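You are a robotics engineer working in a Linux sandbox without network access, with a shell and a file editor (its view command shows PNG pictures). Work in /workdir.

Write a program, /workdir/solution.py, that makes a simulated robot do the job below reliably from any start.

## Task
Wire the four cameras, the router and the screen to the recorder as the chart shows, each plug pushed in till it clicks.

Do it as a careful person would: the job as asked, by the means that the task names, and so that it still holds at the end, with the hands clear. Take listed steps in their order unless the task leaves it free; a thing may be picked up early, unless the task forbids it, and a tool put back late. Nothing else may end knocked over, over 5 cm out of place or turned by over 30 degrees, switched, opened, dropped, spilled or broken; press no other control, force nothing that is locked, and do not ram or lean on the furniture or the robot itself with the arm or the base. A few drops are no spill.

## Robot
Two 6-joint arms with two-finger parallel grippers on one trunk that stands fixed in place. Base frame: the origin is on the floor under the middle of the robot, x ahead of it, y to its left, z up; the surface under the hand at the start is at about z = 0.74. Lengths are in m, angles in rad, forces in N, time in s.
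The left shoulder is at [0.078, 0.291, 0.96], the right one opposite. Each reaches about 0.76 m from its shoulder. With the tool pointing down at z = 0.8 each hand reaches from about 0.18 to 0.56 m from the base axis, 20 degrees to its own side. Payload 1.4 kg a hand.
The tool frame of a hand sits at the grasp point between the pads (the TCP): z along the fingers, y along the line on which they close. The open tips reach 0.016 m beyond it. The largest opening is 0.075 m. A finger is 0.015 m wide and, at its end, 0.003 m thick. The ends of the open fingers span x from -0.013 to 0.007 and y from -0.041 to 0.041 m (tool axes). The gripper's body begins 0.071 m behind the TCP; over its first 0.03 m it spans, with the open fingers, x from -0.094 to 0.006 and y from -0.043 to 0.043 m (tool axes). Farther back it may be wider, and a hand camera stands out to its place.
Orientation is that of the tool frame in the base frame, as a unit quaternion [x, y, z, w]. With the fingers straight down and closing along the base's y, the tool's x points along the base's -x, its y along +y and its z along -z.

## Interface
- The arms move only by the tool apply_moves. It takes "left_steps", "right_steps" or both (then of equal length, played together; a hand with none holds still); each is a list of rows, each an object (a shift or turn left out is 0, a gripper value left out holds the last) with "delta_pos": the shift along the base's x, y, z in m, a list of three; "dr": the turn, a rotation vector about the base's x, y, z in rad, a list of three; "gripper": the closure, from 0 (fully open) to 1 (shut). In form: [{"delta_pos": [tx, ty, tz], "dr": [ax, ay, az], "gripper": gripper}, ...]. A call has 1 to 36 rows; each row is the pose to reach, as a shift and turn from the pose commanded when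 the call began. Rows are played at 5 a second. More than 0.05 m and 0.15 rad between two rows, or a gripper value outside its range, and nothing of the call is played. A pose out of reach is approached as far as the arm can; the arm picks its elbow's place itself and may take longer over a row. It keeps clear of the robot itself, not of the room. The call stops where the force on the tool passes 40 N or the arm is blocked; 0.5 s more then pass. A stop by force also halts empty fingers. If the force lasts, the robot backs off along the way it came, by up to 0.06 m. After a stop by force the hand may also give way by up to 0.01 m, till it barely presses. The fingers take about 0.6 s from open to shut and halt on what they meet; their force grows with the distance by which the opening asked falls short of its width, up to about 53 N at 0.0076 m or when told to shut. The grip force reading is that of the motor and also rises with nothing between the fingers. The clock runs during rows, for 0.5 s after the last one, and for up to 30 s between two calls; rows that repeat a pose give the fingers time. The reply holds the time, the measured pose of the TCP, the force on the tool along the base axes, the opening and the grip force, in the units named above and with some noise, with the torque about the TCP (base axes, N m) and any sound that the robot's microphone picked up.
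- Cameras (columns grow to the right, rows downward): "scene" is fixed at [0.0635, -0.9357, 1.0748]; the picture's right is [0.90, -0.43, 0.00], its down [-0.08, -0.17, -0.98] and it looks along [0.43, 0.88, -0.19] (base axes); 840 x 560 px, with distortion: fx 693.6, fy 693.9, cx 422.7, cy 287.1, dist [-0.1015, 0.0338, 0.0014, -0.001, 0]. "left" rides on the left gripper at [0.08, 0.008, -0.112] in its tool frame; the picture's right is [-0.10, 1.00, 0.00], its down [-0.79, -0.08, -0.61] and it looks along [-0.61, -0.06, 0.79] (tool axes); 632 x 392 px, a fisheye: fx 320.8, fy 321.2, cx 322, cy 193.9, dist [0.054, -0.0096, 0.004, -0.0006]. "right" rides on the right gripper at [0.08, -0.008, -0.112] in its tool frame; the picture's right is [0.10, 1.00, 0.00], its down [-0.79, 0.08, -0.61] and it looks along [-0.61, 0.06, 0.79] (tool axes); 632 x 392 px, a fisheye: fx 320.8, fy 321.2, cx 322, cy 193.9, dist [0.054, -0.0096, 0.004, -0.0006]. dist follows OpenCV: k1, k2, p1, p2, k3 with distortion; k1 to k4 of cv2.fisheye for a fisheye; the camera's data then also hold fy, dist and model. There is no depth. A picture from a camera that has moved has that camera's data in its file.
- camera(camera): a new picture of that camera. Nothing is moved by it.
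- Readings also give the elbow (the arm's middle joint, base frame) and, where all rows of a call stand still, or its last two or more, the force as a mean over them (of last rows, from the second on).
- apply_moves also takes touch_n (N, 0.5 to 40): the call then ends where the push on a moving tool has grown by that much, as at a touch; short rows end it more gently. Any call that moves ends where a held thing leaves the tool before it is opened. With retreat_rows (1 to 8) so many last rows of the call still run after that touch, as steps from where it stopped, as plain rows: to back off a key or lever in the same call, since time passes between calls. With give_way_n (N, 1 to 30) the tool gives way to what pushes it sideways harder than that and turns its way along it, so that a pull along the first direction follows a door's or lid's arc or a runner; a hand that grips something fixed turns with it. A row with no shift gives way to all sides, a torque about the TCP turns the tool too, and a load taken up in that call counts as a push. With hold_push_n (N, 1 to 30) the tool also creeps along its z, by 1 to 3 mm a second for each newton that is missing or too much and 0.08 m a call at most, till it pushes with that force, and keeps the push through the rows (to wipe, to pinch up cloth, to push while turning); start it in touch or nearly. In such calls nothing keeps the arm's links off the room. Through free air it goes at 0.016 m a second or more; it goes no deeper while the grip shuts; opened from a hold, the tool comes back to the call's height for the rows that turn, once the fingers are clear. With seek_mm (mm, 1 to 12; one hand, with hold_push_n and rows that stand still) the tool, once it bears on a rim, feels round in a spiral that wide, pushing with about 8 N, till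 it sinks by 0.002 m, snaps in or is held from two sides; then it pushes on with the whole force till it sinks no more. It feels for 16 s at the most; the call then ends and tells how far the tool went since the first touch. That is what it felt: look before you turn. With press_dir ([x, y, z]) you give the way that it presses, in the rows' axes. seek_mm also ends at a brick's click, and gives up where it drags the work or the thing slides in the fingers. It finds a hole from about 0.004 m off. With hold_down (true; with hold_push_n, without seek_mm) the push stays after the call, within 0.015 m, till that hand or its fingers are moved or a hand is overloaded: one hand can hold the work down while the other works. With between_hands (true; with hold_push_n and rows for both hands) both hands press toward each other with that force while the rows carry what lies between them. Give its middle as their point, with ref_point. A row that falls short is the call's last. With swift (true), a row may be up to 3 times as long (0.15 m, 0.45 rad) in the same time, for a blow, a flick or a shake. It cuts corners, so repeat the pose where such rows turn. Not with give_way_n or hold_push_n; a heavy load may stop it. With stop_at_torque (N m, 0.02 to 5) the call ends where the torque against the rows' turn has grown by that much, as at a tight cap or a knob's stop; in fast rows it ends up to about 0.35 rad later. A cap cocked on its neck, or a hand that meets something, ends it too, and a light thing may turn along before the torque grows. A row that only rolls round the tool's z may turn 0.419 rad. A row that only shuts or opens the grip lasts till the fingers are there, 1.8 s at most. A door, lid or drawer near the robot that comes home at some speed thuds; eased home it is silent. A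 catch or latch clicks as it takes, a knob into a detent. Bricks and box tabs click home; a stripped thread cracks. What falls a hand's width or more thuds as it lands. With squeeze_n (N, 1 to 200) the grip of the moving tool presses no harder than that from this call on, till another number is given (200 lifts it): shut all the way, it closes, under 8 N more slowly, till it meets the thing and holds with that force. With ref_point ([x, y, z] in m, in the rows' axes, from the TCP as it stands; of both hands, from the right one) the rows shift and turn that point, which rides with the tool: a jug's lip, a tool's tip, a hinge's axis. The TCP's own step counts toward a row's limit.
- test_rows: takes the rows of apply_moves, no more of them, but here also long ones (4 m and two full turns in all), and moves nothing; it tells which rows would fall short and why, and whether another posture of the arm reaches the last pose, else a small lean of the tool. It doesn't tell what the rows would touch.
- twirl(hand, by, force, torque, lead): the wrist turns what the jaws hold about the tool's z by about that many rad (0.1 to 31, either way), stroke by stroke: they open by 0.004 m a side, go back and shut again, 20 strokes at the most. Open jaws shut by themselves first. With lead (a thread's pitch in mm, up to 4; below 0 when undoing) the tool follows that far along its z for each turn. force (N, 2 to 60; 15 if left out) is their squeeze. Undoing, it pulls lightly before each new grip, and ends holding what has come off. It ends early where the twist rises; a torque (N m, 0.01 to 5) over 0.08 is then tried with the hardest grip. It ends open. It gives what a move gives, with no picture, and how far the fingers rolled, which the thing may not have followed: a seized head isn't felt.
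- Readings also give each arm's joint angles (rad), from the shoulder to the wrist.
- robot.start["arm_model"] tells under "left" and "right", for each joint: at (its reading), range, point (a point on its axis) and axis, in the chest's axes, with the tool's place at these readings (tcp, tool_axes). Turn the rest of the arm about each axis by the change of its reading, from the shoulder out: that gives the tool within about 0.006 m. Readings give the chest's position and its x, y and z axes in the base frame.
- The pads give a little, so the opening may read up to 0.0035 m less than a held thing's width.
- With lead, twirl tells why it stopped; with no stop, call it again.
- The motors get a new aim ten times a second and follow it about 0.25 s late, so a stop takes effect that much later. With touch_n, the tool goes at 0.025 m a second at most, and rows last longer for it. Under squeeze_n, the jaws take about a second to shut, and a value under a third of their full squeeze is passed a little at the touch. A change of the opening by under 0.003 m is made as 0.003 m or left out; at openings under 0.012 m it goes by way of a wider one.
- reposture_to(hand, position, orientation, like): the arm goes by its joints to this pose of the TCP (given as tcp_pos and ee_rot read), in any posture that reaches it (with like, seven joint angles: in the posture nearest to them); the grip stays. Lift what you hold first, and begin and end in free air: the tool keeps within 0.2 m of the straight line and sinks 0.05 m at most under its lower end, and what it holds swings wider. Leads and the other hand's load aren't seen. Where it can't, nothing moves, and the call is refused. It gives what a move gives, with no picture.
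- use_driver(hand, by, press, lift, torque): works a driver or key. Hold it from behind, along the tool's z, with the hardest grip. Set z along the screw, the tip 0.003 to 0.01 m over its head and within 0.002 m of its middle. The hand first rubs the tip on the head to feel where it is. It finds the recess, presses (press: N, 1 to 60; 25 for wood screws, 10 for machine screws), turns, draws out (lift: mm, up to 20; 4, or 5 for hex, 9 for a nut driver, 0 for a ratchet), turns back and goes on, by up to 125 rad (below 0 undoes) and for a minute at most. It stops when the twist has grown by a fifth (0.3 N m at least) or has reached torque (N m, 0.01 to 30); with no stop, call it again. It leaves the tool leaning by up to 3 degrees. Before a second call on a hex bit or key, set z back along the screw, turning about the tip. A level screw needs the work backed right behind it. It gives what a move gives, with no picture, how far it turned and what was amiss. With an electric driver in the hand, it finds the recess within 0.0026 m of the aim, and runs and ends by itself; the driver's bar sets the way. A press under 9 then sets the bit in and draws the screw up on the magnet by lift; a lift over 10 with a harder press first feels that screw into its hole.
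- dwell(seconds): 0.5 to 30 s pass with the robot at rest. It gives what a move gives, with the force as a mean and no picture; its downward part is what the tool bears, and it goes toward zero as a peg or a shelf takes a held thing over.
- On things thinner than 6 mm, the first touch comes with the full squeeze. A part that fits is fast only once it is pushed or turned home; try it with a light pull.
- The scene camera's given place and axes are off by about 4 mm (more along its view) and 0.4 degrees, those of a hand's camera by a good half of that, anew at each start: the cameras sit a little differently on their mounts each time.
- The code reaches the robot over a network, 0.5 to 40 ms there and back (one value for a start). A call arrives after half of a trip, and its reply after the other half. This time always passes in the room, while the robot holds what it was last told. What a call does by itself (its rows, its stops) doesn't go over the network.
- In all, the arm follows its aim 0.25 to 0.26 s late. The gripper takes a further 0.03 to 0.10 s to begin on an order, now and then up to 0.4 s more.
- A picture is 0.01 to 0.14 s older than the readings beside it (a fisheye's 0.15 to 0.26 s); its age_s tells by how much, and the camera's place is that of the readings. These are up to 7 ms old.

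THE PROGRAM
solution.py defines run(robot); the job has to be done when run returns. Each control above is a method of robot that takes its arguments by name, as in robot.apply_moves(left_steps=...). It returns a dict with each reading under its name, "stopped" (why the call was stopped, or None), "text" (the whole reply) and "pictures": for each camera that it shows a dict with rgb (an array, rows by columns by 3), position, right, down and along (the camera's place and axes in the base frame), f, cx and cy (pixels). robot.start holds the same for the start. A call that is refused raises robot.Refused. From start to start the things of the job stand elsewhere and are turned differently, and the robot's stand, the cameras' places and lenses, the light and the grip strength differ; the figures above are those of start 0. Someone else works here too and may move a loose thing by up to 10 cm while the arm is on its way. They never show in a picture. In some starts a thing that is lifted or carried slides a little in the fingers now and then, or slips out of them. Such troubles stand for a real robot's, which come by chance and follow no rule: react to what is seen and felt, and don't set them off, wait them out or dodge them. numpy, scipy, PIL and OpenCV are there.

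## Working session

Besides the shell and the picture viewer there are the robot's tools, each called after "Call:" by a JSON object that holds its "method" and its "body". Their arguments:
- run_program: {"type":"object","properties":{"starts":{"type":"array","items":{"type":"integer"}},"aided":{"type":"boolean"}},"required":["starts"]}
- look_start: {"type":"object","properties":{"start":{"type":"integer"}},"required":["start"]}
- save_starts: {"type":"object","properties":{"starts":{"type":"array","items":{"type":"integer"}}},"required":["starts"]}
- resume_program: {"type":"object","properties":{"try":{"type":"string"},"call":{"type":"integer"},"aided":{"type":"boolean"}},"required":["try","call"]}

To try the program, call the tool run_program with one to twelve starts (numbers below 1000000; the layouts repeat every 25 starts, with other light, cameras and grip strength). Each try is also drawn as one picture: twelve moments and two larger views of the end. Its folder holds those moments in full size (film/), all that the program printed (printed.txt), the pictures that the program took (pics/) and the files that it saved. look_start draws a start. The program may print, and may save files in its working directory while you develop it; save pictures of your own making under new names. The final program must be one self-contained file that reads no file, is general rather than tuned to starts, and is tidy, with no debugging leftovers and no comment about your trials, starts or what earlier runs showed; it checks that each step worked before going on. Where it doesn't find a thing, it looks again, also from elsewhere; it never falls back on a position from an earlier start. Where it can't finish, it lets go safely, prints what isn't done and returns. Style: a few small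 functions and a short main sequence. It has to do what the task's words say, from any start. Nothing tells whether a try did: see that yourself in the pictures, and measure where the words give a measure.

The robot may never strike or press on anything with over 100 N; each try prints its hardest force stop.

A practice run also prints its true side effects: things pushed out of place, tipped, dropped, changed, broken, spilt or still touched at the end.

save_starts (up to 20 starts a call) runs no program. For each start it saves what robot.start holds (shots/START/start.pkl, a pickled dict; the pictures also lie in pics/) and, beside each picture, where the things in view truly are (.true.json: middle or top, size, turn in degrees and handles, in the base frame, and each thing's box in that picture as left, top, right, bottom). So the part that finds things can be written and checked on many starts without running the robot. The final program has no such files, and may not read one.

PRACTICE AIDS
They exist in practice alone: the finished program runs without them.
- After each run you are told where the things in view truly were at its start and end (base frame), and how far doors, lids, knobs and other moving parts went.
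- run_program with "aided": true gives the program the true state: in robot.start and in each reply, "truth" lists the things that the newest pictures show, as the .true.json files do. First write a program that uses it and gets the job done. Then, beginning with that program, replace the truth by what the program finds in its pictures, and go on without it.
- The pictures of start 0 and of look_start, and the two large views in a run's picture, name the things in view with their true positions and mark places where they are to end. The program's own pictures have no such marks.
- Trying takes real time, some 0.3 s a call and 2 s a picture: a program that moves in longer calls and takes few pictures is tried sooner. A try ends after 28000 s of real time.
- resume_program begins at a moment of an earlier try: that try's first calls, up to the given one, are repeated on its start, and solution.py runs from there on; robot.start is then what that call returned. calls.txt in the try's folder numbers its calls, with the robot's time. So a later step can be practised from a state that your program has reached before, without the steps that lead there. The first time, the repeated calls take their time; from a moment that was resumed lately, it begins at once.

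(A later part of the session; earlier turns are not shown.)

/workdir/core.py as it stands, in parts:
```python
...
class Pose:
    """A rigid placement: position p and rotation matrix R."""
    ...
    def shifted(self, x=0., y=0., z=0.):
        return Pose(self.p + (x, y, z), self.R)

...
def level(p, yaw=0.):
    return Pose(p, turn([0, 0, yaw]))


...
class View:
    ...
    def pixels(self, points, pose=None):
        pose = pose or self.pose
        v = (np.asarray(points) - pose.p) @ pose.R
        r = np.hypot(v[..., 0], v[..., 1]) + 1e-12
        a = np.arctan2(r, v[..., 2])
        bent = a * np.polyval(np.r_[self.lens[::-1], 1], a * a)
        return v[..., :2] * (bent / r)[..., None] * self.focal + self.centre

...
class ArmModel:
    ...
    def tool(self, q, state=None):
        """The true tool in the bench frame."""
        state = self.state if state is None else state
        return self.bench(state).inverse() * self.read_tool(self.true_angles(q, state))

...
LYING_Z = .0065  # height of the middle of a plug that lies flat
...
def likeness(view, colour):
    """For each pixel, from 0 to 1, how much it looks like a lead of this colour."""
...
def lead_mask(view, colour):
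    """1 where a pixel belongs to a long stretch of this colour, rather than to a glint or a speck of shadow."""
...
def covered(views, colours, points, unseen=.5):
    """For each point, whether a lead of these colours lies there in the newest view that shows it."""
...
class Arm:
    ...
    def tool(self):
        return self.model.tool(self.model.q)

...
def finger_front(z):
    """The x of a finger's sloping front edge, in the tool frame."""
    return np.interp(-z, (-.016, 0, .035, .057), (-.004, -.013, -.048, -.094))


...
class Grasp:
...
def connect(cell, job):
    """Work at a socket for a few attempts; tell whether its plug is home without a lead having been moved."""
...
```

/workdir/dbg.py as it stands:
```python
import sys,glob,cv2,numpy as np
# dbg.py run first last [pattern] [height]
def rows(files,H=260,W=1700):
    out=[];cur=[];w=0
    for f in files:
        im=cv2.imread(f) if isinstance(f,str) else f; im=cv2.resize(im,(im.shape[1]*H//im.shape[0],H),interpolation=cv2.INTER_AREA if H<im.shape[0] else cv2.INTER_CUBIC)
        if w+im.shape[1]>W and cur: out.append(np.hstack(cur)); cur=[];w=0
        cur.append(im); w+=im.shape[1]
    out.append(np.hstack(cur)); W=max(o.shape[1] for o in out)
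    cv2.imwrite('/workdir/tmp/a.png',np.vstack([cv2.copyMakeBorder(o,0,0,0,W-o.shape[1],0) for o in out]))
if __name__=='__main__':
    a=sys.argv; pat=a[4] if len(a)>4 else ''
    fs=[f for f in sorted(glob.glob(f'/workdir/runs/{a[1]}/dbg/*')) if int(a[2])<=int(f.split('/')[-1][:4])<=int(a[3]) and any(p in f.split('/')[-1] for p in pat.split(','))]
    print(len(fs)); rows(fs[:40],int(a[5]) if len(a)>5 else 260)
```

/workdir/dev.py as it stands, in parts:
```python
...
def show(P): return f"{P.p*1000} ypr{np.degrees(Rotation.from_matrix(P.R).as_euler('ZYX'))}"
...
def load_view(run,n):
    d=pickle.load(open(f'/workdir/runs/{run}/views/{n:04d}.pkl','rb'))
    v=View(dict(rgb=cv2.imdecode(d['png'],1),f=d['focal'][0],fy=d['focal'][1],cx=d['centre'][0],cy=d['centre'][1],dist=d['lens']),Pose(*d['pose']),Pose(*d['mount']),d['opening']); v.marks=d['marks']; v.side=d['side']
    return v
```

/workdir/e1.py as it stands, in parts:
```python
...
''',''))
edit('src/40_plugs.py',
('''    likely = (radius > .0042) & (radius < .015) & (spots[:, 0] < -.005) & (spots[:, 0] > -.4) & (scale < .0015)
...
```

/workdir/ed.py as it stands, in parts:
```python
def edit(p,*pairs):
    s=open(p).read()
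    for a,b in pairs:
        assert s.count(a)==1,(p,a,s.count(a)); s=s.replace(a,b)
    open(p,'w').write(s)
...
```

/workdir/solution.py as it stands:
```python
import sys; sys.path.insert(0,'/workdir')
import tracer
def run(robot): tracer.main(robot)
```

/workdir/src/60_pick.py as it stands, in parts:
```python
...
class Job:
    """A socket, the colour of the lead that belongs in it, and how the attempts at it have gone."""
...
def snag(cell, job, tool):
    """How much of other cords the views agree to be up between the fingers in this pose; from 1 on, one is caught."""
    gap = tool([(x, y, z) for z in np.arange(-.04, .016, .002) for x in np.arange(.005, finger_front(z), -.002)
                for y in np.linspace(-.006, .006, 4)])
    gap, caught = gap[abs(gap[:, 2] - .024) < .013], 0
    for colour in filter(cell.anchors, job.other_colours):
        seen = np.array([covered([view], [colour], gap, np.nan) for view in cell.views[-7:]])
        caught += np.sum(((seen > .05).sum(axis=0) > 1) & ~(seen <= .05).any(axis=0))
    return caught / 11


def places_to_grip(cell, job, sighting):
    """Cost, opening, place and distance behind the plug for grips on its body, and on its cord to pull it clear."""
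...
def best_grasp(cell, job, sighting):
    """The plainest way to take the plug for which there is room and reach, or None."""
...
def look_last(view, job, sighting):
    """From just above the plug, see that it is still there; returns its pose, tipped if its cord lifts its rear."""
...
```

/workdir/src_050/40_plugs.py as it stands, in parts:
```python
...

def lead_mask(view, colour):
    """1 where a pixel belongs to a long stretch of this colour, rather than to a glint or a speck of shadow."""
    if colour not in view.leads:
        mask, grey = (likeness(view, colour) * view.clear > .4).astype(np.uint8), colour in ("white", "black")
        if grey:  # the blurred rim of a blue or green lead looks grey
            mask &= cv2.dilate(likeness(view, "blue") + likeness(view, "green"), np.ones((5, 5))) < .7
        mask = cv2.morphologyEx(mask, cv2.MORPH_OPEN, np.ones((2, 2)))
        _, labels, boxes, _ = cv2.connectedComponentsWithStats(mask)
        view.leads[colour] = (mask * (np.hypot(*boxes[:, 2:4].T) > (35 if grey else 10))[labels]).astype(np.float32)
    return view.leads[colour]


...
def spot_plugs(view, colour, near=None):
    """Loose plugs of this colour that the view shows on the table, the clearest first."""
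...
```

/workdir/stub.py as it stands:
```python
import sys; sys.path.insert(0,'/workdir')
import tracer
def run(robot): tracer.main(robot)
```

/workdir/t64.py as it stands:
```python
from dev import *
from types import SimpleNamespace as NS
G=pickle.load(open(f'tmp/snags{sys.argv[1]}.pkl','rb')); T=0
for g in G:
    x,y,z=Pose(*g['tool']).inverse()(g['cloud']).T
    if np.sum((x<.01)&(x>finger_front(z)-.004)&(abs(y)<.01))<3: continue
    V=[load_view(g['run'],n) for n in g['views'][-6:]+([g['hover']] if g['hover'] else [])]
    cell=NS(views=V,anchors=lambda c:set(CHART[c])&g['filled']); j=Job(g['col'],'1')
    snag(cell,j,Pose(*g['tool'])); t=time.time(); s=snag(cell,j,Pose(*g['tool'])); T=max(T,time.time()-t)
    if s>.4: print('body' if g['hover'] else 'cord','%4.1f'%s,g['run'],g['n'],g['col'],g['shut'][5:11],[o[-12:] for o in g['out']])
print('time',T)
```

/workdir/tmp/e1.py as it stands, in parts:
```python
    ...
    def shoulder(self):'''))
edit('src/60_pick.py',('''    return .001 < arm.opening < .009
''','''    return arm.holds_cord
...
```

```bash
cd /workdir; cp runs/051_start225/solution.py solution.py; for s in 228 232; do echo "--- $s"; grep -E "=====|grasp |snag|setback|PLUGGED|FAILED|drawn|laid|REGRIP|enter|felt|shut" runs/052_start$s/out.txt | awk '$2+0>150 || $3+0>150' | cut -c1-170; done
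```

```text
--- 228
[  93  151.6] enter True (0, 0.001) [2.8 0.4 1. ] [-5.3, 1.4, 2.3]
[ 107  164.9] PLUGGED NET
[ 107  164.9] ===== 2 ('black', 'MONITOR') {} resume at 106
[ 110  171.8] grasp r at [ -51. -119.] 110 q0.90 D -9 t0.00  l0 w0 o28 leeway 0.24 room 0.008 hazard 11.6
[ 112  177.1] grasp r at [ -53. -119.] 109 q0.60 D 0 t0.68  l0 w-0.3 o41 leeway 0.25 room 0.005 hazard 0.0
[ 116  185.0] shut 0.0194 56.1 pad [-0.8  0.  -0.2] tilt 0.68 tipz 0.7
[ 130  203.5] felt -0.9
[ 139  217.1] enter True (0, 0.001) [2.6 0.4 0.4] [-7.7, 0.1, 2.5]
[ 151  227.7] PLUGGED MONITOR
[ 151  227.7] ===== 3 ('black', 'SCREEN') {} resume at 150
[ 153  230.6] grasp r at [ -87. -130.] 91 q0.83 D 0 t0.68  l0 w0 o38 leeway 0.20 room 0.016 hazard 1.9
[ 155  236.1] grasp r at [ -88. -129.] 93 q0.82 D 0 t0.68  l0 w0 o38 leeway 0.18 room 0.016 hazard 0.0
[ 160  244.8] shut 0.0192 55.6 pad [0.1 0.  1.1] tilt 0.68 tipz 0.2
[ 175  264.6] felt -2.2
[ 180  272.9] enter True (0, 0.001) [ 3.  -0.5  0.9] [-10.8, -1.8, 4.7]
[ 192  283.3] PLUGGED SCREEN
[ 192  283.3] ===== 4 ('green', 'PORCH') {} resume at 191
[ 194  286.7] grasp r at [-213. -118.] 85 q0.85 D 0 t0.76  l0 w0 o34 leeway 0.17 room 0.127 hazard 0.7
[ 196  291.6] grasp r at [-213. -118.] 86 q0.82 D 0 t0.76  l0 w-0.15 o26 leeway 0.34 room 0.127 hazard 2.1
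[ 201  300.6] shut 0.0149 50.5 pad [ 3.8 -0.   8. ] tilt 0.76 tipz 5.8
[ 227  340.1] REGRIP True
[ 241  358.9] felt 1.1
[ 246  367.2] enter True (0, 0.001) [ 2.1 -1.5  0.5] [-8.4, 3.3, 1.9]
[ 262  383.1] PLUGGED PORCH
[ 262  383.1] ===== 5 ('green', '3') {} resume at 261
[ 268  391.0] grasp r at [-298.  -45.] 125 q0.71 D -4 t0.58  l0 w-0.3 o27 leeway 0.18 room 0.183 hazard 7.2
[ 270  397.9] grasp r at [-299.  -46.] 125 q0.87 D 0 t0.58  l0 w-0.3 o31 leeway 0.19 room 0.185 hazard 0.1
[ 275  406.6] shut 0.0151 56.3 pad [-1.1 -0.   0.4] tilt 0.58 tipz -0.5
[ 290  426.7] felt -0.6
[ 299  440.3] enter True (0, 0.001) [ 4.1  0.4 -0. ] [-8.9, -1.0, 3.0]
[ 319  462.2] PLUGGED 3
[ 319  462.2] ===== 6 ('blue', 'GATE') {} resume at 318
[ 324  472.4] grasp l at [-228.   85.] -104 q0.93 D 0 t0.76  l0 w0 o34 leeway 0.94 room 0.123 hazard 0.3
[ 326  477.3] grasp l at [-225.   84.] -104 q0.95 D 0 t0.76  l0 w0 o34 leeway 0.94 room 0.121 hazard 0.0
[ 331  485.8] shut 0.0151 55.7 pad [ 2.7 -0.   3.2] tilt 0.76 tipz 2.4
[ 345  505.5] felt 2.2
[ 350  513.8] enter True (0, 0.001) [2.6 0.1 0.1] [-7.2, 1.1, 3.3]
[ 366  529.5] PLUGGED GATE
[ 366  529.5] ===== 7 ('blue', '1') {} resume at 365
[ 370  535.5] grasp l at [-278.   81.] -96 q0.93 D 0 t0.76  l0 w0 o34 leeway 0.46 room 0.185 hazard 0.0
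[ 372  540.0] grasp l at [-276.   82.] -96 q0.94 D 0 t0.76  l0 w0 o34 leeway 0.48 room 0.183 hazard 0.0
[ 377  548.8] shut 0.0149 56.0 pad [ 0.6 -0.   2.2] tilt 0.76 tipz 2.4
[ 393  571.2] felt 1.8
[ 396  576.8] enter True (0, 0.001) [4.3 0.2 1.7] [-2.7, -1.1, 1.8]
[ 408  587.1] PLUGGED 1
--- 232
[ 103  158.7] PLUGGED NET
[ 103  158.7] ===== 2 ('black', 'MONITOR') {} resume at 102
[ 106  166.0] grasp r at [-48. -59.] 81 q0.85 D -4 t0.68  l0 w0 o28 leeway 0.95 room 0.013 hazard 8.0
[ 108  171.4] grasp r at [-47. -59.] 78 q0.57 D 0 t0.68  l0 w0 o38 leeway 0.97 room 0.013 hazard 0.0
[ 113  180.6] shut 0.0191 53.7 pad [ 0.6 -0.   4.2] tilt 0.68 tipz 2.6
[ 127  199.5] felt -2.9
[ 130  205.3] enter True (0, 0.001) [ 2.7 -0.   0.5] [-8.4, -1.0, 3.0]
[ 140  214.0] PLUGGED MONITOR
[ 140  214.0] ===== 3 ('black', 'SCREEN') {} resume at 139
[ 142  217.1] grasp r at [-101. -121.] 78 q0.87 D 0 t0.68  l0 w0 o38 leeway 0.93 room 0.024 hazard 2.2
[ 144  221.8] grasp r at [-101. -122.] 78 q0.72 D 0 t0.68  l0 w0 o38 leeway 0.93 room 0.025 hazard 0.0
[ 149  230.4] shut 0.0191 54.2 pad [-0. -0.  3.] tilt 0.68 tipz 1.7
[ 164  249.9] felt -1.8
[ 167  255.7] enter True (0, 0.001) [2.5 0.  0.9] [-10.8, -2.5, 3.6]
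[ 181  268.7] PLUGGED SCREEN
[ 181  268.7] ===== 4 ('green', 'PORCH') {} resume at 180
[ 183  272.2] grasp r at [-226. -102.] 95 q0.88 D 0 t0.76  l0 w0 o34 leeway 0.72 room 0.134 hazard 0.0
[ 185  277.1] grasp r at [-226. -102.] 95 q0.88 D 0 t0.76  l0 w0 o34 leeway 0.72 room 0.134 hazard 0.0
[ 189  284.5] shut 0.0152 53.9 pad [-0.9 -0.   1.7] tilt 0.76 tipz 0.3
[ 202  302.9] felt -2.1
[ 206  308.5] drawn None [-17.5   0.9  -0.9]
[ 218  323.9] felt 0.7
[ 221  329.4] enter True (0, 0.0025) [ 4.2 -1.1  0.7] [-8.8, 0.6, 2.2]
[ 235  342.4] PLUGGED PORCH
[ 235  342.4] ===== 5 ('green', '3') {} resume at 234
[ 237  346.2] grasp r at [-258. -124.] 78 q0.86 D 0 t0.68  l0 w0 o34 leeway 0.41 room 0.170 hazard 0.0
[ 239  350.6] grasp r at [-259. -124.] 78 q0.68 D 4 t0.68  l0 w0 o28 leeway 0.42 room 0.170 hazard 1.4
[ 243  357.7] shut 0.0152 53.6 pad [ 4.1 -0.   1.7] tilt 0.68 tipz -0.1
[ 257  376.1] felt -1.2
[ 262  384.5] enter True (0, 0.001) [4.  0.8 0.7] [-10.0, -2.7, 1.7]
[ 276  397.7] PLUGGED 3
[ 276  397.7] ===== 6 ('blue', 'GATE') {} resume at 275
[ 283  409.5] grasp l at [-182.  146.] -85 q0.80 IND -86 t0.25  l0 w0 o22 leeway 0.85 room 0.099 hazard 11.2
[ 285  414.4] grasp l at [-183.  147.] -86 q0.71 D -4 t0.76  l0 w0 o24 leeway 0.75 room 0.097 hazard 11.5
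[ 287  417.7] snag 0.8
[ 290  422.9] shut 0.0147 53.9 pad [-0.4  0.   7. ] tilt 0.76 tipz 4.4
[ 317  462.6] REGRIP True
[ 331  482.1] felt 1.4
[ 336  490.4] enter True (0, 0.001) [ 4.9 -0.5  0.9] [-7.1, -0.1, 1.5]
[ 346  499.4] PLUGGED GATE
[ 346  499.4] ===== 7 ('blue', '1') {} resume at 345
[ 348  502.6] grasp l at [-225.  137.] -79 q0.86 D 0 t0.68  l0 w0 o24 leeway 0.56 room 0.137 hazard 0.8
[ 350  506.9] grasp l at [-225.  136.] -79 q0.93 D 0 t0.68  l0 w0 o24 leeway 0.56 room 0.137 hazard 0.2
[ 355  515.0] shut 0.0152 53.9 pad [0.4 0.  1.9] tilt 0.68 tipz 0.9
[ 369  533.3] felt 0.0
[ 374  541.6] enter True (0, 0.001) [3.2 0.4 0.6] [-7.6, 3.0, 2.8]
[ 394  562.9] PLUGGED 1
```

View /workdir/runs/052_start228/film.png

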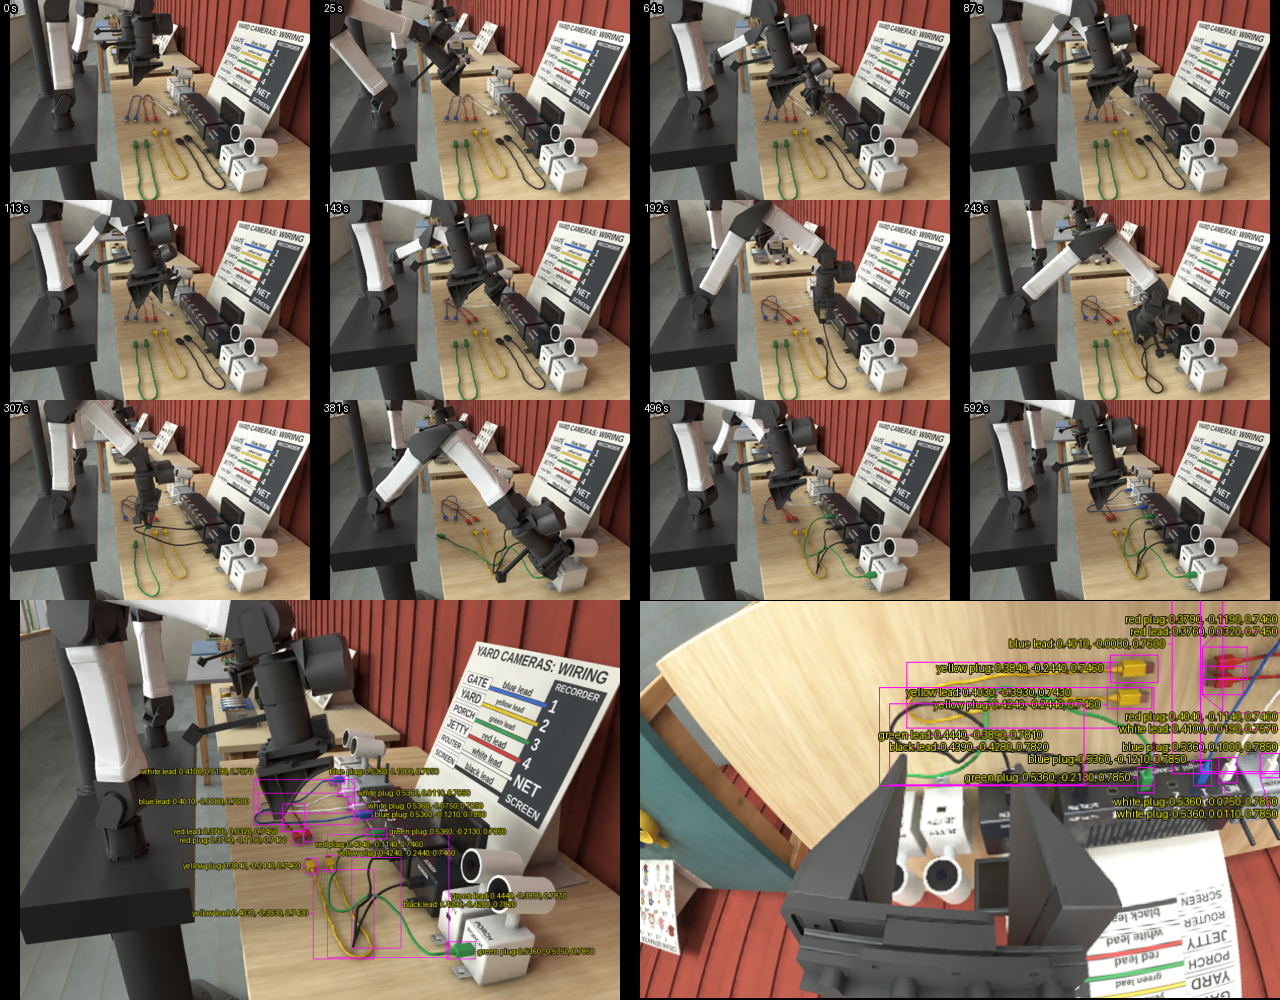

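```bash
cd /workdir && awk '$2>=346 && $2<=356' runs/051_start228/calls.txt; awk '$2>=518 && $2<=534' runs/051_start232/calls.txt; cat > tmp/cold <<'EOF'
cell.filled|={'ROUTER','NET','MONITOR','SCREEN'}
core.connect(cell,Job('green','PORCH')); core.connect(cell,Job('green','3'))
EOF
echo 330 > tmp/span; cp stub.py solution.py
```

```text
239 346.6 s apply_moves
240 348.4 s apply_moves
241 350.1 s apply_moves
242 350.1 s camera
243 353.2 s apply_moves
244 353.2 s camera
245 355.2 s apply_moves
246 355.2 s camera
358 518.3 s apply_moves
359 518.4 s camera
360 521.4 s apply_moves
361 521.4 s camera
362 523.5 s apply_moves
363 523.5 s camera
364 525.8 s apply_moves
365 525.8 s camera
366 527.9 s apply_moves
367 527.9 s camera
368 533.3 s apply_moves
369 533.3 s camera
```

Call:
{"method": "resume_program", "body": {"try": "051_start228", "call": 241}}

```text
start 228: the program ran to its end; ended at 709 s after 218 calls; force stops 0; side effects: dc green lead is still touched; picture: runs/053_start228/film.png
truly, at the start (base frame, m): blue lead middle [0.34, 0.044, 0.743]; blue plug middle [0.285, -0.097, 0.746], turned 166.0 degrees; blue plug middle [0.324, -0.106, 0.746], turned 166.0 degrees; yellow lead middle [0.404, -0.393, 0.743]; yellow plug middle [0.384, -0.244, 0.746], turned 0.0 degrees; yellow plug middle [0.424, -0.244, 0.746], turned 0.0 degrees; green lead middle [0.305, -0.455, 0.743]; green plug middle [0.296, -0.305, 0.746], turned -4.0 degrees; green plug middle [0.336, -0.308, 0.746], turned -4.0 degrees; red lead middle [0.408, 0.02, 0.744]; red plug middle [0.369, -0.125, 0.746], turned 173.0 degrees; red plug middle [0.409, -0.132, 0.746], turned 174.0 degrees; white lead middle [0.457, 0.052, 0.744]; white plug middle [0.484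, -0.094, 0.746], turned -165.0 degrees; white plug middle [0.514, -0.089, 0.746], turned -165.0 degrees; black lead middle [0.5, -0.463, 0.743]
truly, at the end (base frame, m): blue lead middle [0.322, 0.047, 0.743]; blue plug middle [0.284, -0.094, 0.746], turned -178.0 degrees; blue plug middle [0.324, -0.106, 0.746], turned 166.0 degrees; yellow lead middle [0.403, -0.395, 0.743]; yellow plug middle [0.384, -0.244, 0.746], turned -3.0 degrees; yellow plug middle [0.422, -0.247, 0.746], turned 2.0 degrees; green lead middle [0.366, -0.575, 0.782]; green plug middle [0.479, -0.63, 0.746], turned 87.0 degrees; green plug middle [0.536, -0.575, 0.785], turned 90.0 degrees; red lead middle [0.34, 0.003, 0.746]; red plug middle [0.374, -0.145, 0.746], turned -169.0 degrees; red plug middle [0.409, -0.128, 0.746], turned -164.0 degrees; white lead middle [0.397, 0.002, 0.76]; white plug middle [0.536, -0.075, 0.785], turned -90.0 degrees; white plug middle [0.536, 0.012, 0.785], turned -90.0 degrees; black lead middle [0.413, -0.329, 0.795]
```

```bash
cd /workdir; cp runs/051_start225/solution.py solution.py; grep -E "=====|grasp |snag|setback|PLUGGED|FAILED|drawn|laid|REGRIP|enter|felt|shut|HOIST|END|cord end|pinch|let go" runs/053_start228/out.txt | cut -c1-170; python3 dbg.py 053_start228 20 230 spot_green 190
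```

```text
[  24  390.4] ===== 0 ('green', 'PORCH') {} resume at 24
[  32  401.5] grasp r at [-213. -117.] 84 q0.91 D 0 t0.76  l0 w0 o24 leeway 0.20 room 0.127 hazard 1.0
[  34  406.1] grasp r at [-214. -117.] 85 q0.88 D -4 t0.76  l0 w0 o28 leeway 0.17 room 0.128 hazard 1.1
[  39  414.6] shut 0.0149 50.8 pad [-3.   0.   9.7] tilt 0.76 tipz 6.5
[  49  429.3] setback a cord holds the plug back
[  51  432.1] let go 14.9 [-221.3 -124.6   63.9]
[  61  445.8] grasp r at [-240. -133.] 23 q0.83 IND -50 t0.00  l0 w0 o42 leeway 0.14 room 0.141 hazard 3.2
[  63  449.5] grasp r at [-240. -133.] 23 q0.83 IND -38 t0.00  l0 w0 o42 leeway 0.20 room 0.130 hazard 8.9
[  66  456.7] shut 0.0034 56.0 pad [-38.2   1.3  -2.3] tilt 0.00 tipz 0.4
[  66  456.7] pinch True 0.0034 z 4
[  81  484.4] let go 22.3 [-121.3   -3.8   56.6]
[  81  484.4] laid [-91.1  19.6  46.9] ypr[40.   0.2 -1.3]
[  93  499.5] grasp r at [-79. -17.] 8 q0.81 D 0 t0.76  l0 w0 o24 leeway 0.74 room 0.055 hazard 5.1
[  95  502.6] grasp r at [-79. -17.] 8 q0.81 D 0 t0.76  l0 w0 o24 leeway 0.74 room 0.055 hazard 1.0
[ 100  511.6] shut 0.012 56.2 pad [ 0.2  0.  -1.3] tilt 0.76 tipz 1.6
[ 123  552.2] REGRIP True
[ 137  571.1] felt -0.6
[ 144  581.9] enter True (0, 0.001) [ 3.9 -0.5  1.5] [-7.4, 1.7, 2.6]
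[ 155  592.1] let go 14.9 [  -9.8 -388.3   95.6]
[ 156  592.1] PLUGGED PORCH
[ 156  592.1] ===== 1 ('green', '3') {} resume at 155
[ 197  660.4] cord end green [-516.1 -339.     6.5] 180
[ 197  660.4] grasp r at [-516. -339.] 180 q0.00 IND -228 t0.30 rev l0 w0 o42 leeway 0.52 room 0.123 hazard 13.3
[ 200  667.3] grasp r at [-516. -339.] 180 q0.00 IND -228 t0.45  l0 w0.5 o47 leeway 0.17 room 0.107 hazard 13.3
[ 203  678.0] shut 0.0022 56.1 pad [-228.2   -1.2    0.6] tilt 0.45 tipz 0.3
[ 203  678.0] pinch True 0.0022 z 7
[ 217  708.8] let go 22.1 [-276.9 -340.4   60. ]
[ 217  708.8] HOISTED
[ 218  708.8] END real 739 cpu 27 missing {'4', 'YARD', '2', '3', 'JETTY', 'GATE', '1'}
36
```

View /workdir/runs/053_start228/film.png

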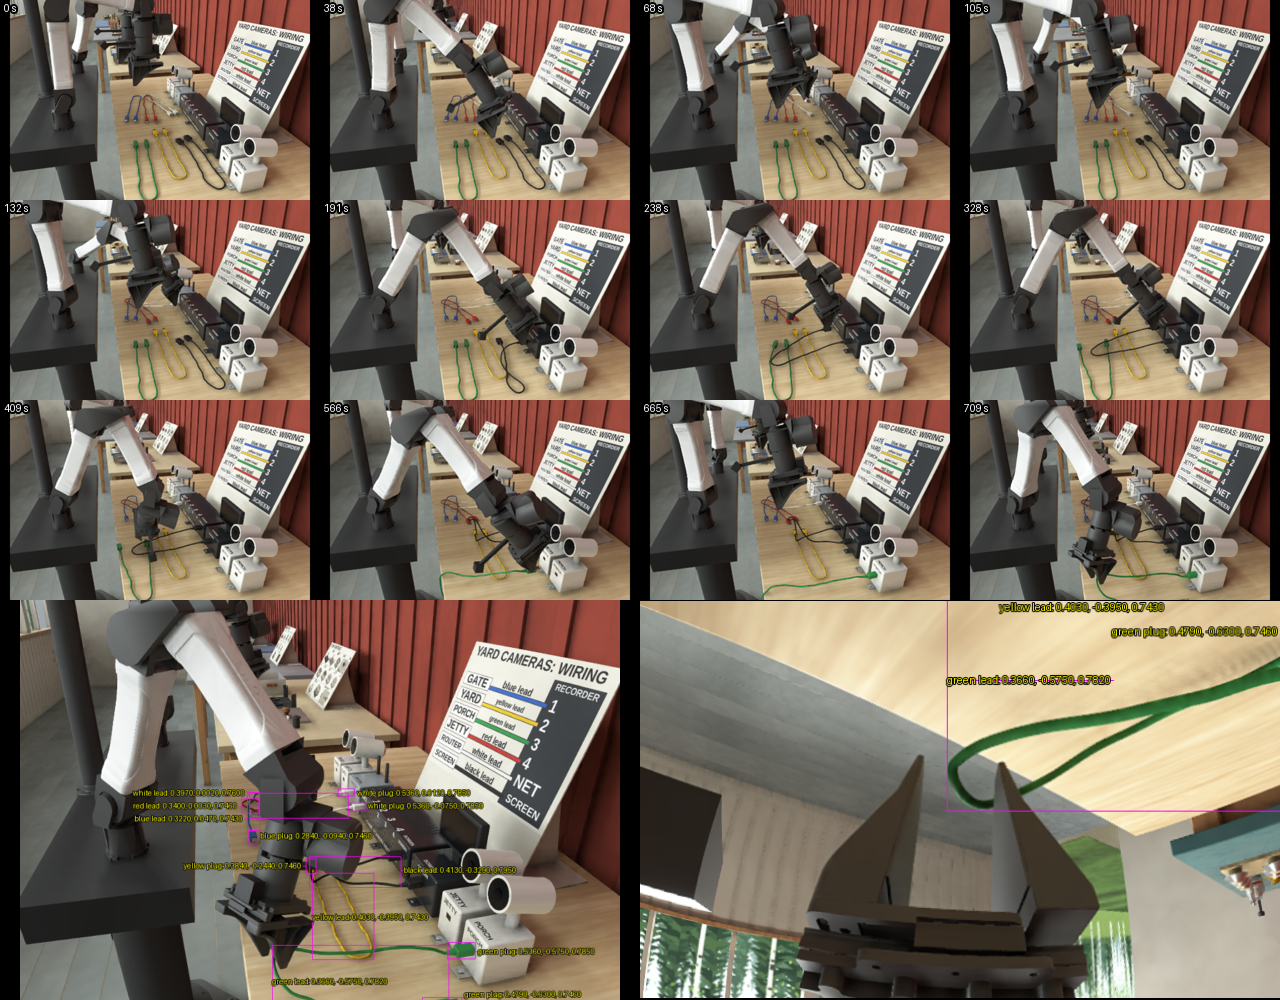

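```bash
cd /workdir && ls runs/053_start228/views | head -24 | tr '\n' ' '; cat > t65.py <<'EOF'
from dev import *
from dbg import rows
V=[load_view('053_start228',n) for n in (26,28,30,32,34,36)]
plug=level((-.214,-.117,LYING_Z),np.radians(85)); tool=Grasp(None,.028,0,.76,Pose((-.004,0,0))).tool(plug)
gap = tool([(x, y, z) for z in np.arange(-.04, .016, .002) for x in np.arange(.005, finger_front(z), -.002) for y in np.linspace(-.006, .006, 4)])
gap=gap[abs(gap[:,2]-.024)<.013]; ims=[]
seen = np.array([covered([view], ['black'], gap, np.nan) for view in V]); print(len(gap),(seen>.05).sum(1),(seen<=.05).sum(1))
C=np.array(list(product(np.arange(-.04,.03,.001),[0],np.arange(.0,.06,.001)))); P=plug.shifted(z=-LYING_Z)(C)
s=np.array([covered([view], ['black'], P, np.nan) for view in V])
for i in range(6):
    for j in (4,5):
        if i<j:
            k=(s[i]>.05)&(s[j]>.05); print(i,j,k.sum(),C[k].mean(0)*1000 if k.any() else '')
for v in V:
    im=v.rgb[:,:,::-1].copy(); im[lead_mask(v,'black')>0]=(255,0,255)
    px=v.pixels(gap); cv2.polylines(im,[cv2.convexHull(px.astype(np.int32))],True,(255,255,0)); c=np.clip(px.mean(0).astype(int),(110,70),(522,322))
    ims.append(im[c[1]-70:c[1]+70,c[0]-110:c[0]+110][::-1,::-1])
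rows(ims,330)
EOF
python3 t65.py
```

```text
0010.pkl 0012.pkl 0014.pkl 0019.pkl 0021.pkl 0023.pkl 0026.pkl 0028.pkl 0030.pkl 0032.pkl 0034.pkl 0036.pkl 0043.pkl 0045.pkl 0053.pkl 0055.pkl 0057.pkl 0059.pkl 0061.pkl 0063.pkl 0072.pkl 0083.pkl 0085.pkl 0087.pkl 680 [ 0  0 19  0  0 74] [680 680 661 680 680 606]
0 4 0 
0 5 0 
1 4 0 
1 5 0 
2 4 0 
2 5 0 
3 4 0 
3 5 0 
4 5 0 
```

View /workdir/tmp/a.png

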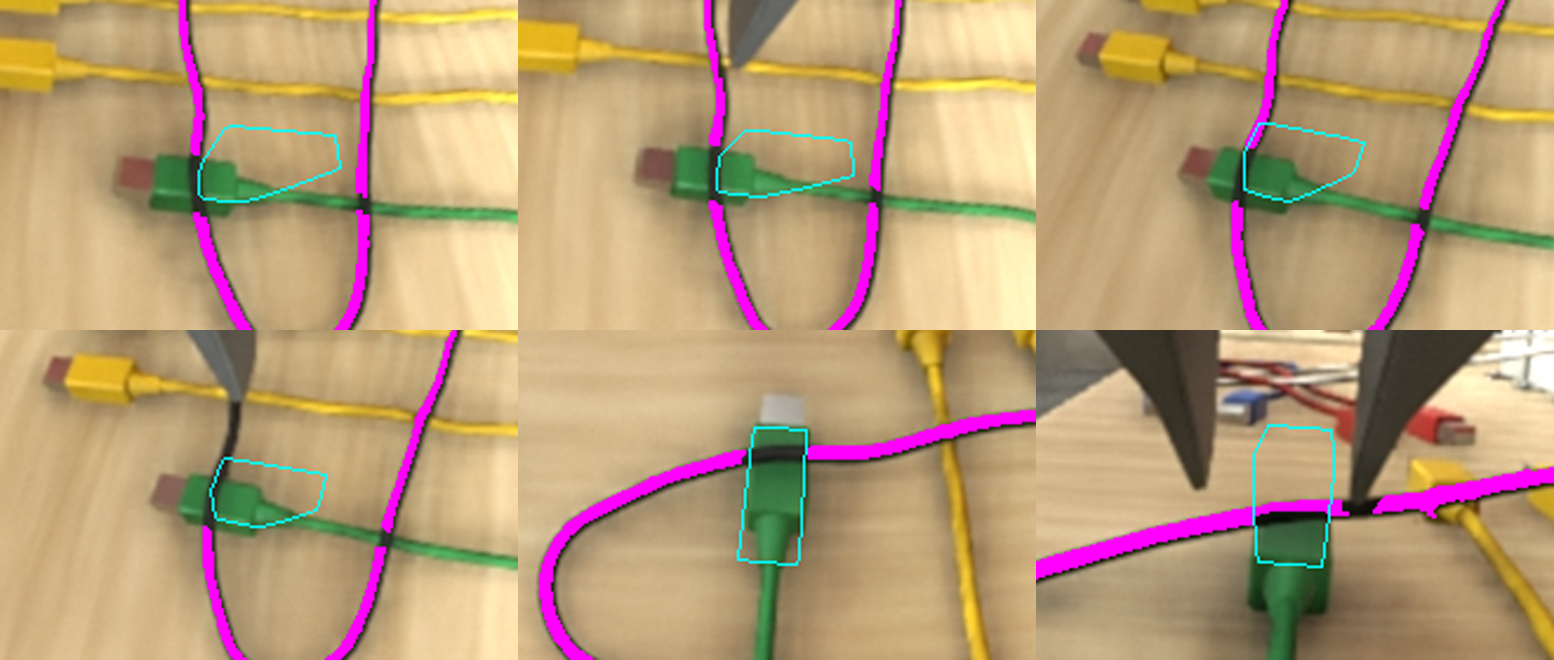

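```bash
cd /workdir && cat > t66.py <<'EOF'
from dev import *
from dbg import rows
G=sum([pickle.load(open(f'tmp/snags{k}.pkl','rb')) for k in (0,1)],[])
items=[('053_start228',n,'black',np.array((-.214,-.117,.01))) for n in (28,34)]
for run,n in (('034_start149',301),('034_start140',1057),('030_start118',636),('034_start147',661),('034_start145',568),('036_start174',363),('037_start186',272)):
    g=[g for g in G if g['run']==run and g['n']==n][0]; items.append((run,g['views'][-1],'black' if g['col']=='green' else 'white',g['place'][0]))
items+=[('052_start232',285,'white',np.array((-.183,.147,.01))),('052_start228',196,'black',np.array((-.213,-.118,.01))),('052_start232',350,'white',np.array((-.225,.136,.01)))]
def bridged(mask):
    out=mask
    for a in np.arange(0,np.pi,np.pi/16):
        d=np.round(20*np.array([np.cos(a),np.sin(a)])).astype(int); k=cv2.line(np.zeros((41,41),np.uint8),20-d,20+d,1)
        out=out|cv2.morphologyEx(mask,cv2.MORPH_CLOSE,k|k[::-1,::-1])
    return out
ims=[]
for run,n,col,p in items:
    v=load_view(run,n); m=lead_mask(v,col).astype(np.uint8); raw=likeness(v,col)*v.clear>.4; bg=likeness(v,'blue')+likeness(v,'green'); rim=cv2.dilate(bg,np.ones((5,5)))>=.7
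    t=time.time(); b=(bridged(m)>0)&rim; t=time.time()-t
    im=v.rgb[:,:,::-1].copy(); im[raw]=(0,255,255); im[b]=(0,0,255); im[b&(bg<.7)]=(255,255,0); im[m>0]=(255,0,255)
    c=np.clip(v.pixels(p).astype(int),(50,50),(582,342)); s=np.s_[c[1]-50:c[1]+50,c[0]-50:c[0]+50]
    ims.append(cv2.resize(np.hstack([im[s],v.rgb[s][:,:,::-1]])[::-1,::-1],None,fx=2.8,fy=2.8,interpolation=cv2.INTER_NEAREST))
rows(ims,280); print(t)
EOF
python3 t66.py
```

```text
0.011864423751831055
```

View /workdir/tmp/a.png

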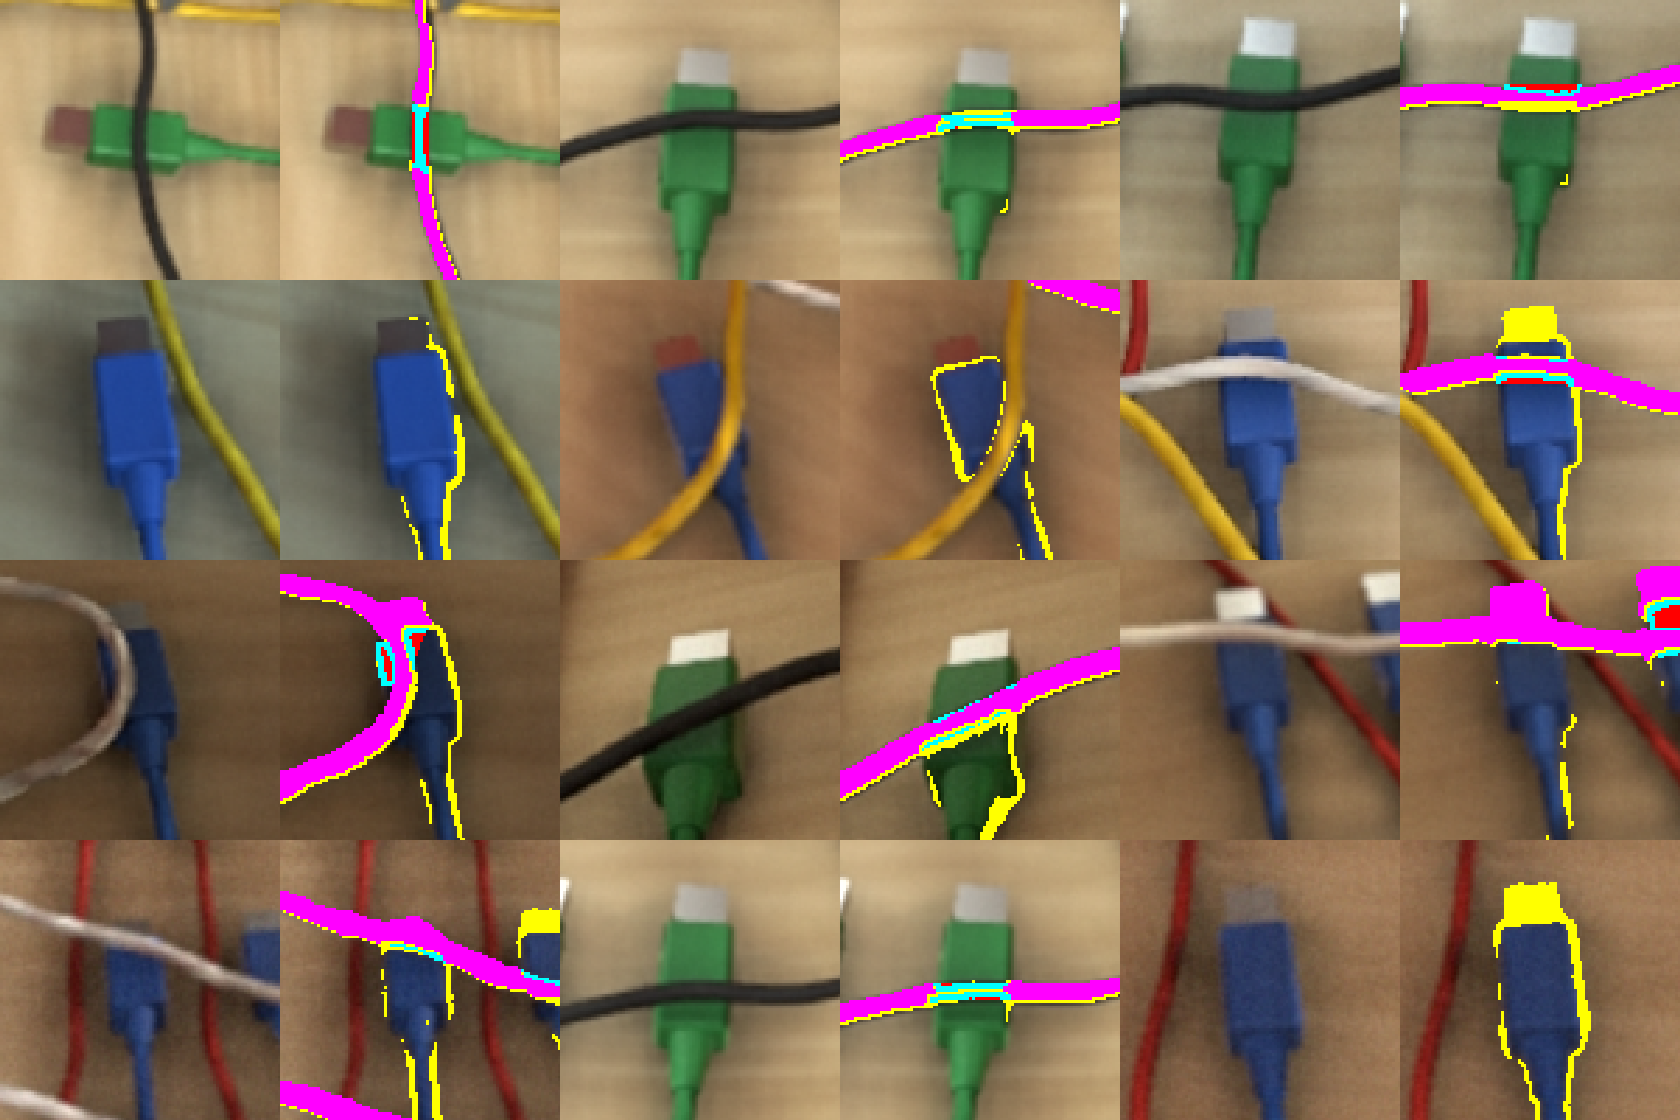

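```bash
cd /workdir && cat > e.py <<'EOF'
from ed import *
edit('src/40_plugs.py',
('''def lead_mask(view, colour):''','''def bridged(mask):
    """The mask with every short straight gap in it filled."""
    ends = [np.round([20 * np.cos(angle), 20 * np.sin(angle)]).astype(int) for angle in np.arange(16) * np.pi / 16]
    lines = [cv2.line(np.zeros((41, 41), np.uint8), 20 - end, 20 + end, 1) for end in ends]
    return np.max([cv2.morphologyEx(mask, cv2.MORPH_CLOSE, line | line[::-1, ::-1]) for line in lines], axis=0)


def lead_mask(view, colour):'''),
('''        if grey:  # the blurred rim of a blue or green lead looks grey
            mask &= cv2.dilate(likeness(view, "blue") + likeness(view, "green"), np.ones((5, 5))) < .7
        mask = cv2.morphologyEx(mask, cv2.MORPH_OPEN, np.ones((2, 2)))
        _, labels, boxes, _ = cv2.connectedComponentsWithStats(mask)
        view.leads[colour] = (mask * (np.hypot(*boxes[:, 2:4].T) > (35 if grey else 10))[labels]).astype(np.float32)
''','''        cool = grey * (likeness(view, "blue") + likeness(view, "green"))
        rim = cv2.dilate(cool, np.ones((5, 5))) >= .7  # it looks grey, so it counts only where a cord runs on across it
        mask = cv2.morphologyEx(mask & ~rim, cv2.MORPH_OPEN, np.ones((2, 2)))
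        _, labels, boxes, _ = cv2.connectedComponentsWithStats(mask)
        mask &= (np.hypot(*boxes[:, 2:4].T) > (35 if grey else 10))[labels]
        if grey:
            mask |= bridged(mask) & rim & (cool < .7)
        view.leads[colour] = mask.astype(np.float32)
'''))
edit('src/60_pick.py',('np.arange(.005, finger_front(z), -.002)','np.arange(finger_front(z) - .003, .006, .002)'))
EOF
python3 e.py && sh build.sh && python3 smoke.py -l; (python3 t64.py 0 > tmp/o0 & python3 t64.py 1 > tmp/o1; wait); sort tmp/o0 tmp/o1 | grep body
cat > t67.py <<'EOF'
from dev import *
cell,_=pickle.load(open('runs/053_start228/state_24.pkl','rb')); job=Job('green','PORCH')
cell.views=[load_view('053_start228',n) for n in (26,28,30,32,34)]
s=spot_plugs(cell.views[-1],'green',np.array((-.214,-.117,.0065)))[0]
for p in sorted(places_to_grip(cell,job,s),key=lambda p:p[0])[:12]: print('%.1f o%.0f x%.0f'%(p[0],p[1]*1e3,p[2].p[0]*1e3),end='; ')
t=time.time(); g=best_grasp(cell,job,s); print('\n',g.part,g.place.p[0],g.tilt,g.direct,time.time()-t)
cell.views.append(load_view('053_start228',36)); plug=look_last(cell.views[-1],job,s); print(show(plug))
for al in (0,-.004,-.009): print(al,[round(snag(cell,job,Grasp(None,.028,0,t,Pose((al,0,0))).tool(plug)),1) for t in (.76,.58,.25,0)])
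cell.views=[load_view('053_start228',n) for n in (53,55,57,59,61,63)]; job.in_vain=('body',)
s=spot_plugs(cell.views[-1],'green',np.array((-.24,-.133,.0065)))[0]
for p in sorted(places_to_grip(cell,job,s),key=lambda p:p[0])[:22]: print('%.1f o%.0f x%.0f'%(p[0],p[1]*1e3,p[2].p[0]*1e3),end='; ')
EOF
python3 t67.py
```

```text
body  0.5 034_start141 500 red 0.012  ['ok']
body  0.5 034_start147 413 red 0.0055 ['e lead alone']
body  0.5 036_start158 756 red 0.0122 ['he plug back']
body  0.9 030_start118 1091 black 0.0125 ['laid']
body  1.2 030_start111 836 blue 0.015  ['ok']
body  1.6 036_start174 363 green 0.015  ['ok']
body  1.8 034_start138 649 red 0.015  ['nd is caught']
body  1.9 030_start118 636 blue 0.0151 ['he plug back']
body  1.9 036_start158 328 yellow 0.0152 ['laid']
body  1.9 036_start158 857 blue 0.0152 ['ok']
body  2.4 036_start173 597 red 0.0154 ['he plug back']
body  2.5 034_start138 524 red 0.015  ['he plug back']
body  2.6 036_start165 409 green 0.0122 ['re it should']
body  2.7 030_start124 507 red 0.0152 ['ok']
body  3.1 034_start147 661 blue 0.0145 ['he plug back']
body  3.2 030_start111 544 red 0.0154 ['nd is caught']
body  3.5 036_start173 929 red 0.0122 ['he plug back']
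body  3.9 036_start173 892 red 0.0122 ['he plug back']
body  4.5 036_start174 509 red 0.015  ['he plug back']
body  4.6 037_start186 272 blue 0.015  ['ok']
body  4.7 034_start145 568 blue 0.0148 ['he plug back']
body  5.1 030_start110 408 red 0.0154 ['ok']
body  5.4 034_start135 450 red 0.0152 ['he plug back']
body  7.5 034_start138 708 red 0.0123 ['nd is caught']
body 13.2 030_start118 1067 black 0.0191 ['laid']
2.6 o42 x-38; 3.1 o42 x-74; 3.3 o42 x-86; 3.5 o42 x-98; 3.7 o42 x-110; 3.8 o22 x-38; 3.8 o42 x-122; 4.0 o42 x-134; 4.2 o42 x-146; 4.3 o22 x-74; 4.4 o42 x-158; 4.5 o22 x-86; 
 body -0.004 0.76 True 0.7438616752624512
[-213.6 -117.     6. ] ypr[85.2  0.7  0. ]
0 [np.float64(0.0), np.float64(0.0), np.float64(0.0), np.float64(0.0)]
-0.004 [np.float64(0.0), np.float64(0.0), np.float64(0.0), np.float64(0.0)]
-0.009 [np.float64(0.0), np.float64(0.0), np.float64(0.0), np.float64(0.0)]smoke ok
Traceback (most recent call last):
  File "/workdir/t67.py", line 10, in <module>
    s=spot_plugs(cell.views[-1],'green',np.array((-.24,-.133,.0065)))[0]
      ~~~~~~~~~~~~~~~~~~~~~~~~~~~~~~~~~~~~~~~~~~~~~~~~~~~~~~~~~~~~~~~^^^
IndexError: list index out of range
```

```bash
cd /workdir && cat > e.py <<'EOF'
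from ed import *
edit('src/60_pick.py',('''        caught += np.sum(((seen > .05).sum(axis=0) > 1) & ~(seen <= .05).any(axis=0))
''','''        caught += np.sum((seen > .05).sum(axis=0) > 1 + 2 * (seen <= .05).sum(axis=0))
'''))
EOF
python3 e.py && sh build.sh; sed -i 's/^s=spot_plugs(cell.views\[-1\],.green.,np.array((-.24.*/s=distinct(sum([spot_plugs(v,"green") for v in cell.views],[]))[0]/; s/\[round(snag(\(.*\)),1) for/[round(float(snag(\1)),1) for/; s/\[:12\]/[:18]/' t67.py; python3 t67.py; echo; (python3 t64.py 0 > tmp/o0 & python3 t64.py 1 > tmp/o1; wait); sort tmp/o0 tmp/o1 | grep body | cut -c1-70
```

```text
2.6 o42 x-38; 3.1 o42 x-74; 3.3 o42 x-86; 3.5 o42 x-98; 3.7 o42 x-110; 3.8 o22 x-38; 3.8 o42 x-122; 4.0 o42 x-134; 4.2 o42 x-146; 4.3 o22 x-74; 4.4 o42 x-158; 4.5 o22 x-86; 4.6 o42 x-170; 4.7 o22 x-98; 4.7 o42 x-182; 4.9 o22 x-110; 4.9 o42 x-194; 5.0 o22 x-122; 
 body -0.004 0.76 True 0.7460918426513672
[-213.6 -117.     6. ] ypr[85.2  0.7  0. ]
0 [0.5, 0.6, 0.5, 0.6]
-0.004 [0.4, 0.7, 0.8, 0.6]
-0.009 [0.0, 0.0, 0.6, 0.5]
2.6 o42 x-38; 2.8 o42 x-50; 2.9 o42 x-62; 3.6 o42 x-74; 3.8 o22 x-38; 4.0 o22 x-50; 4.1 o22 x-62; 4.3 o22 x-74; 4.5 o24 x9; 4.6 o28 x9; 4.9 o34 x9; 6.8 o34 x4; 6.9 o24 x4; 6.9 o28 x4; 9.2 o34 x0; 9.3 o28 x0; 9.4 o24 x0; 11.4 o24 x-4; 11.5 o28 x-4; 11.7 o34 x-4; 12.2 o24 x-9; 12.3 o28 x-9; 
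body  0.5 034_start141 500 red 0.012  ['ok']
body  0.5 034_start143 693 blue 0.0152 ['ok']
body  0.5 034_start147 413 red 0.0055 ['e lead alone']
body  0.6 034_start149 301 green 0.0156 ['he plug back']
body  0.8 034_start143 897 red 0.0146 ['ok']
body  0.9 030_start118 1091 black 0.0125 ['laid']
body  1.0 030_start110 568 blue 0.0151 ['ok']
body  1.2 030_start111 836 blue 0.015  ['ok']
body  1.2 036_start158 694 red 0.0 46 ['e lead alone']
body  1.6 036_start174 363 green 0.015  ['ok']
body  1.8 034_start138 649 red 0.015  ['nd is caught']
body  1.9 030_start118 636 blue 0.0151 ['he plug back']
body  1.9 036_start158 328 yellow 0.0152 ['laid']
body  1.9 036_start158 857 blue 0.0152 ['ok']
body  2.0 036_start168 649 blue 0.0151 ['laid']
body  2.4 036_start173 597 red 0.0154 ['he plug back']
body  2.5 034_start138 524 red 0.015  ['he plug back']
body  2.6 034_start138 1026 green 0.0153 ['ok']
body  2.6 036_start165 409 green 0.0122 ['re it should']
body  2.7 030_start124 507 red 0.0152 ['ok']
body  2.7 036_start158 756 red 0.0122 ['he plug back']
body  3.1 034_start147 661 blue 0.0145 ['he plug back']
body  3.9 036_start173 892 red 0.0122 ['he plug back']
body  4.3 030_start111 544 red 0.0154 ['nd is caught']
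body  4.3 036_start173 929 red 0.0122 ['he plug back']
body  5.7 030_start102 553 red 0.0153 ['he plug back']
body  6.5 034_start135 450 red 0.0152 ['he plug back']
body  8.8 037_start186 272 blue 0.015  ['ok']
body  9.2 036_start174 509 red 0.015  ['he plug back']
body  9.7 030_start110 408 red 0.0154 ['ok']
body 11.5 034_start138 708 red 0.0123 ['nd is caught']
body 13.2 030_start118 1067 black 0.0191 ['laid']
body 14.0 034_start145 568 blue 0.0148 ['he plug back']
```

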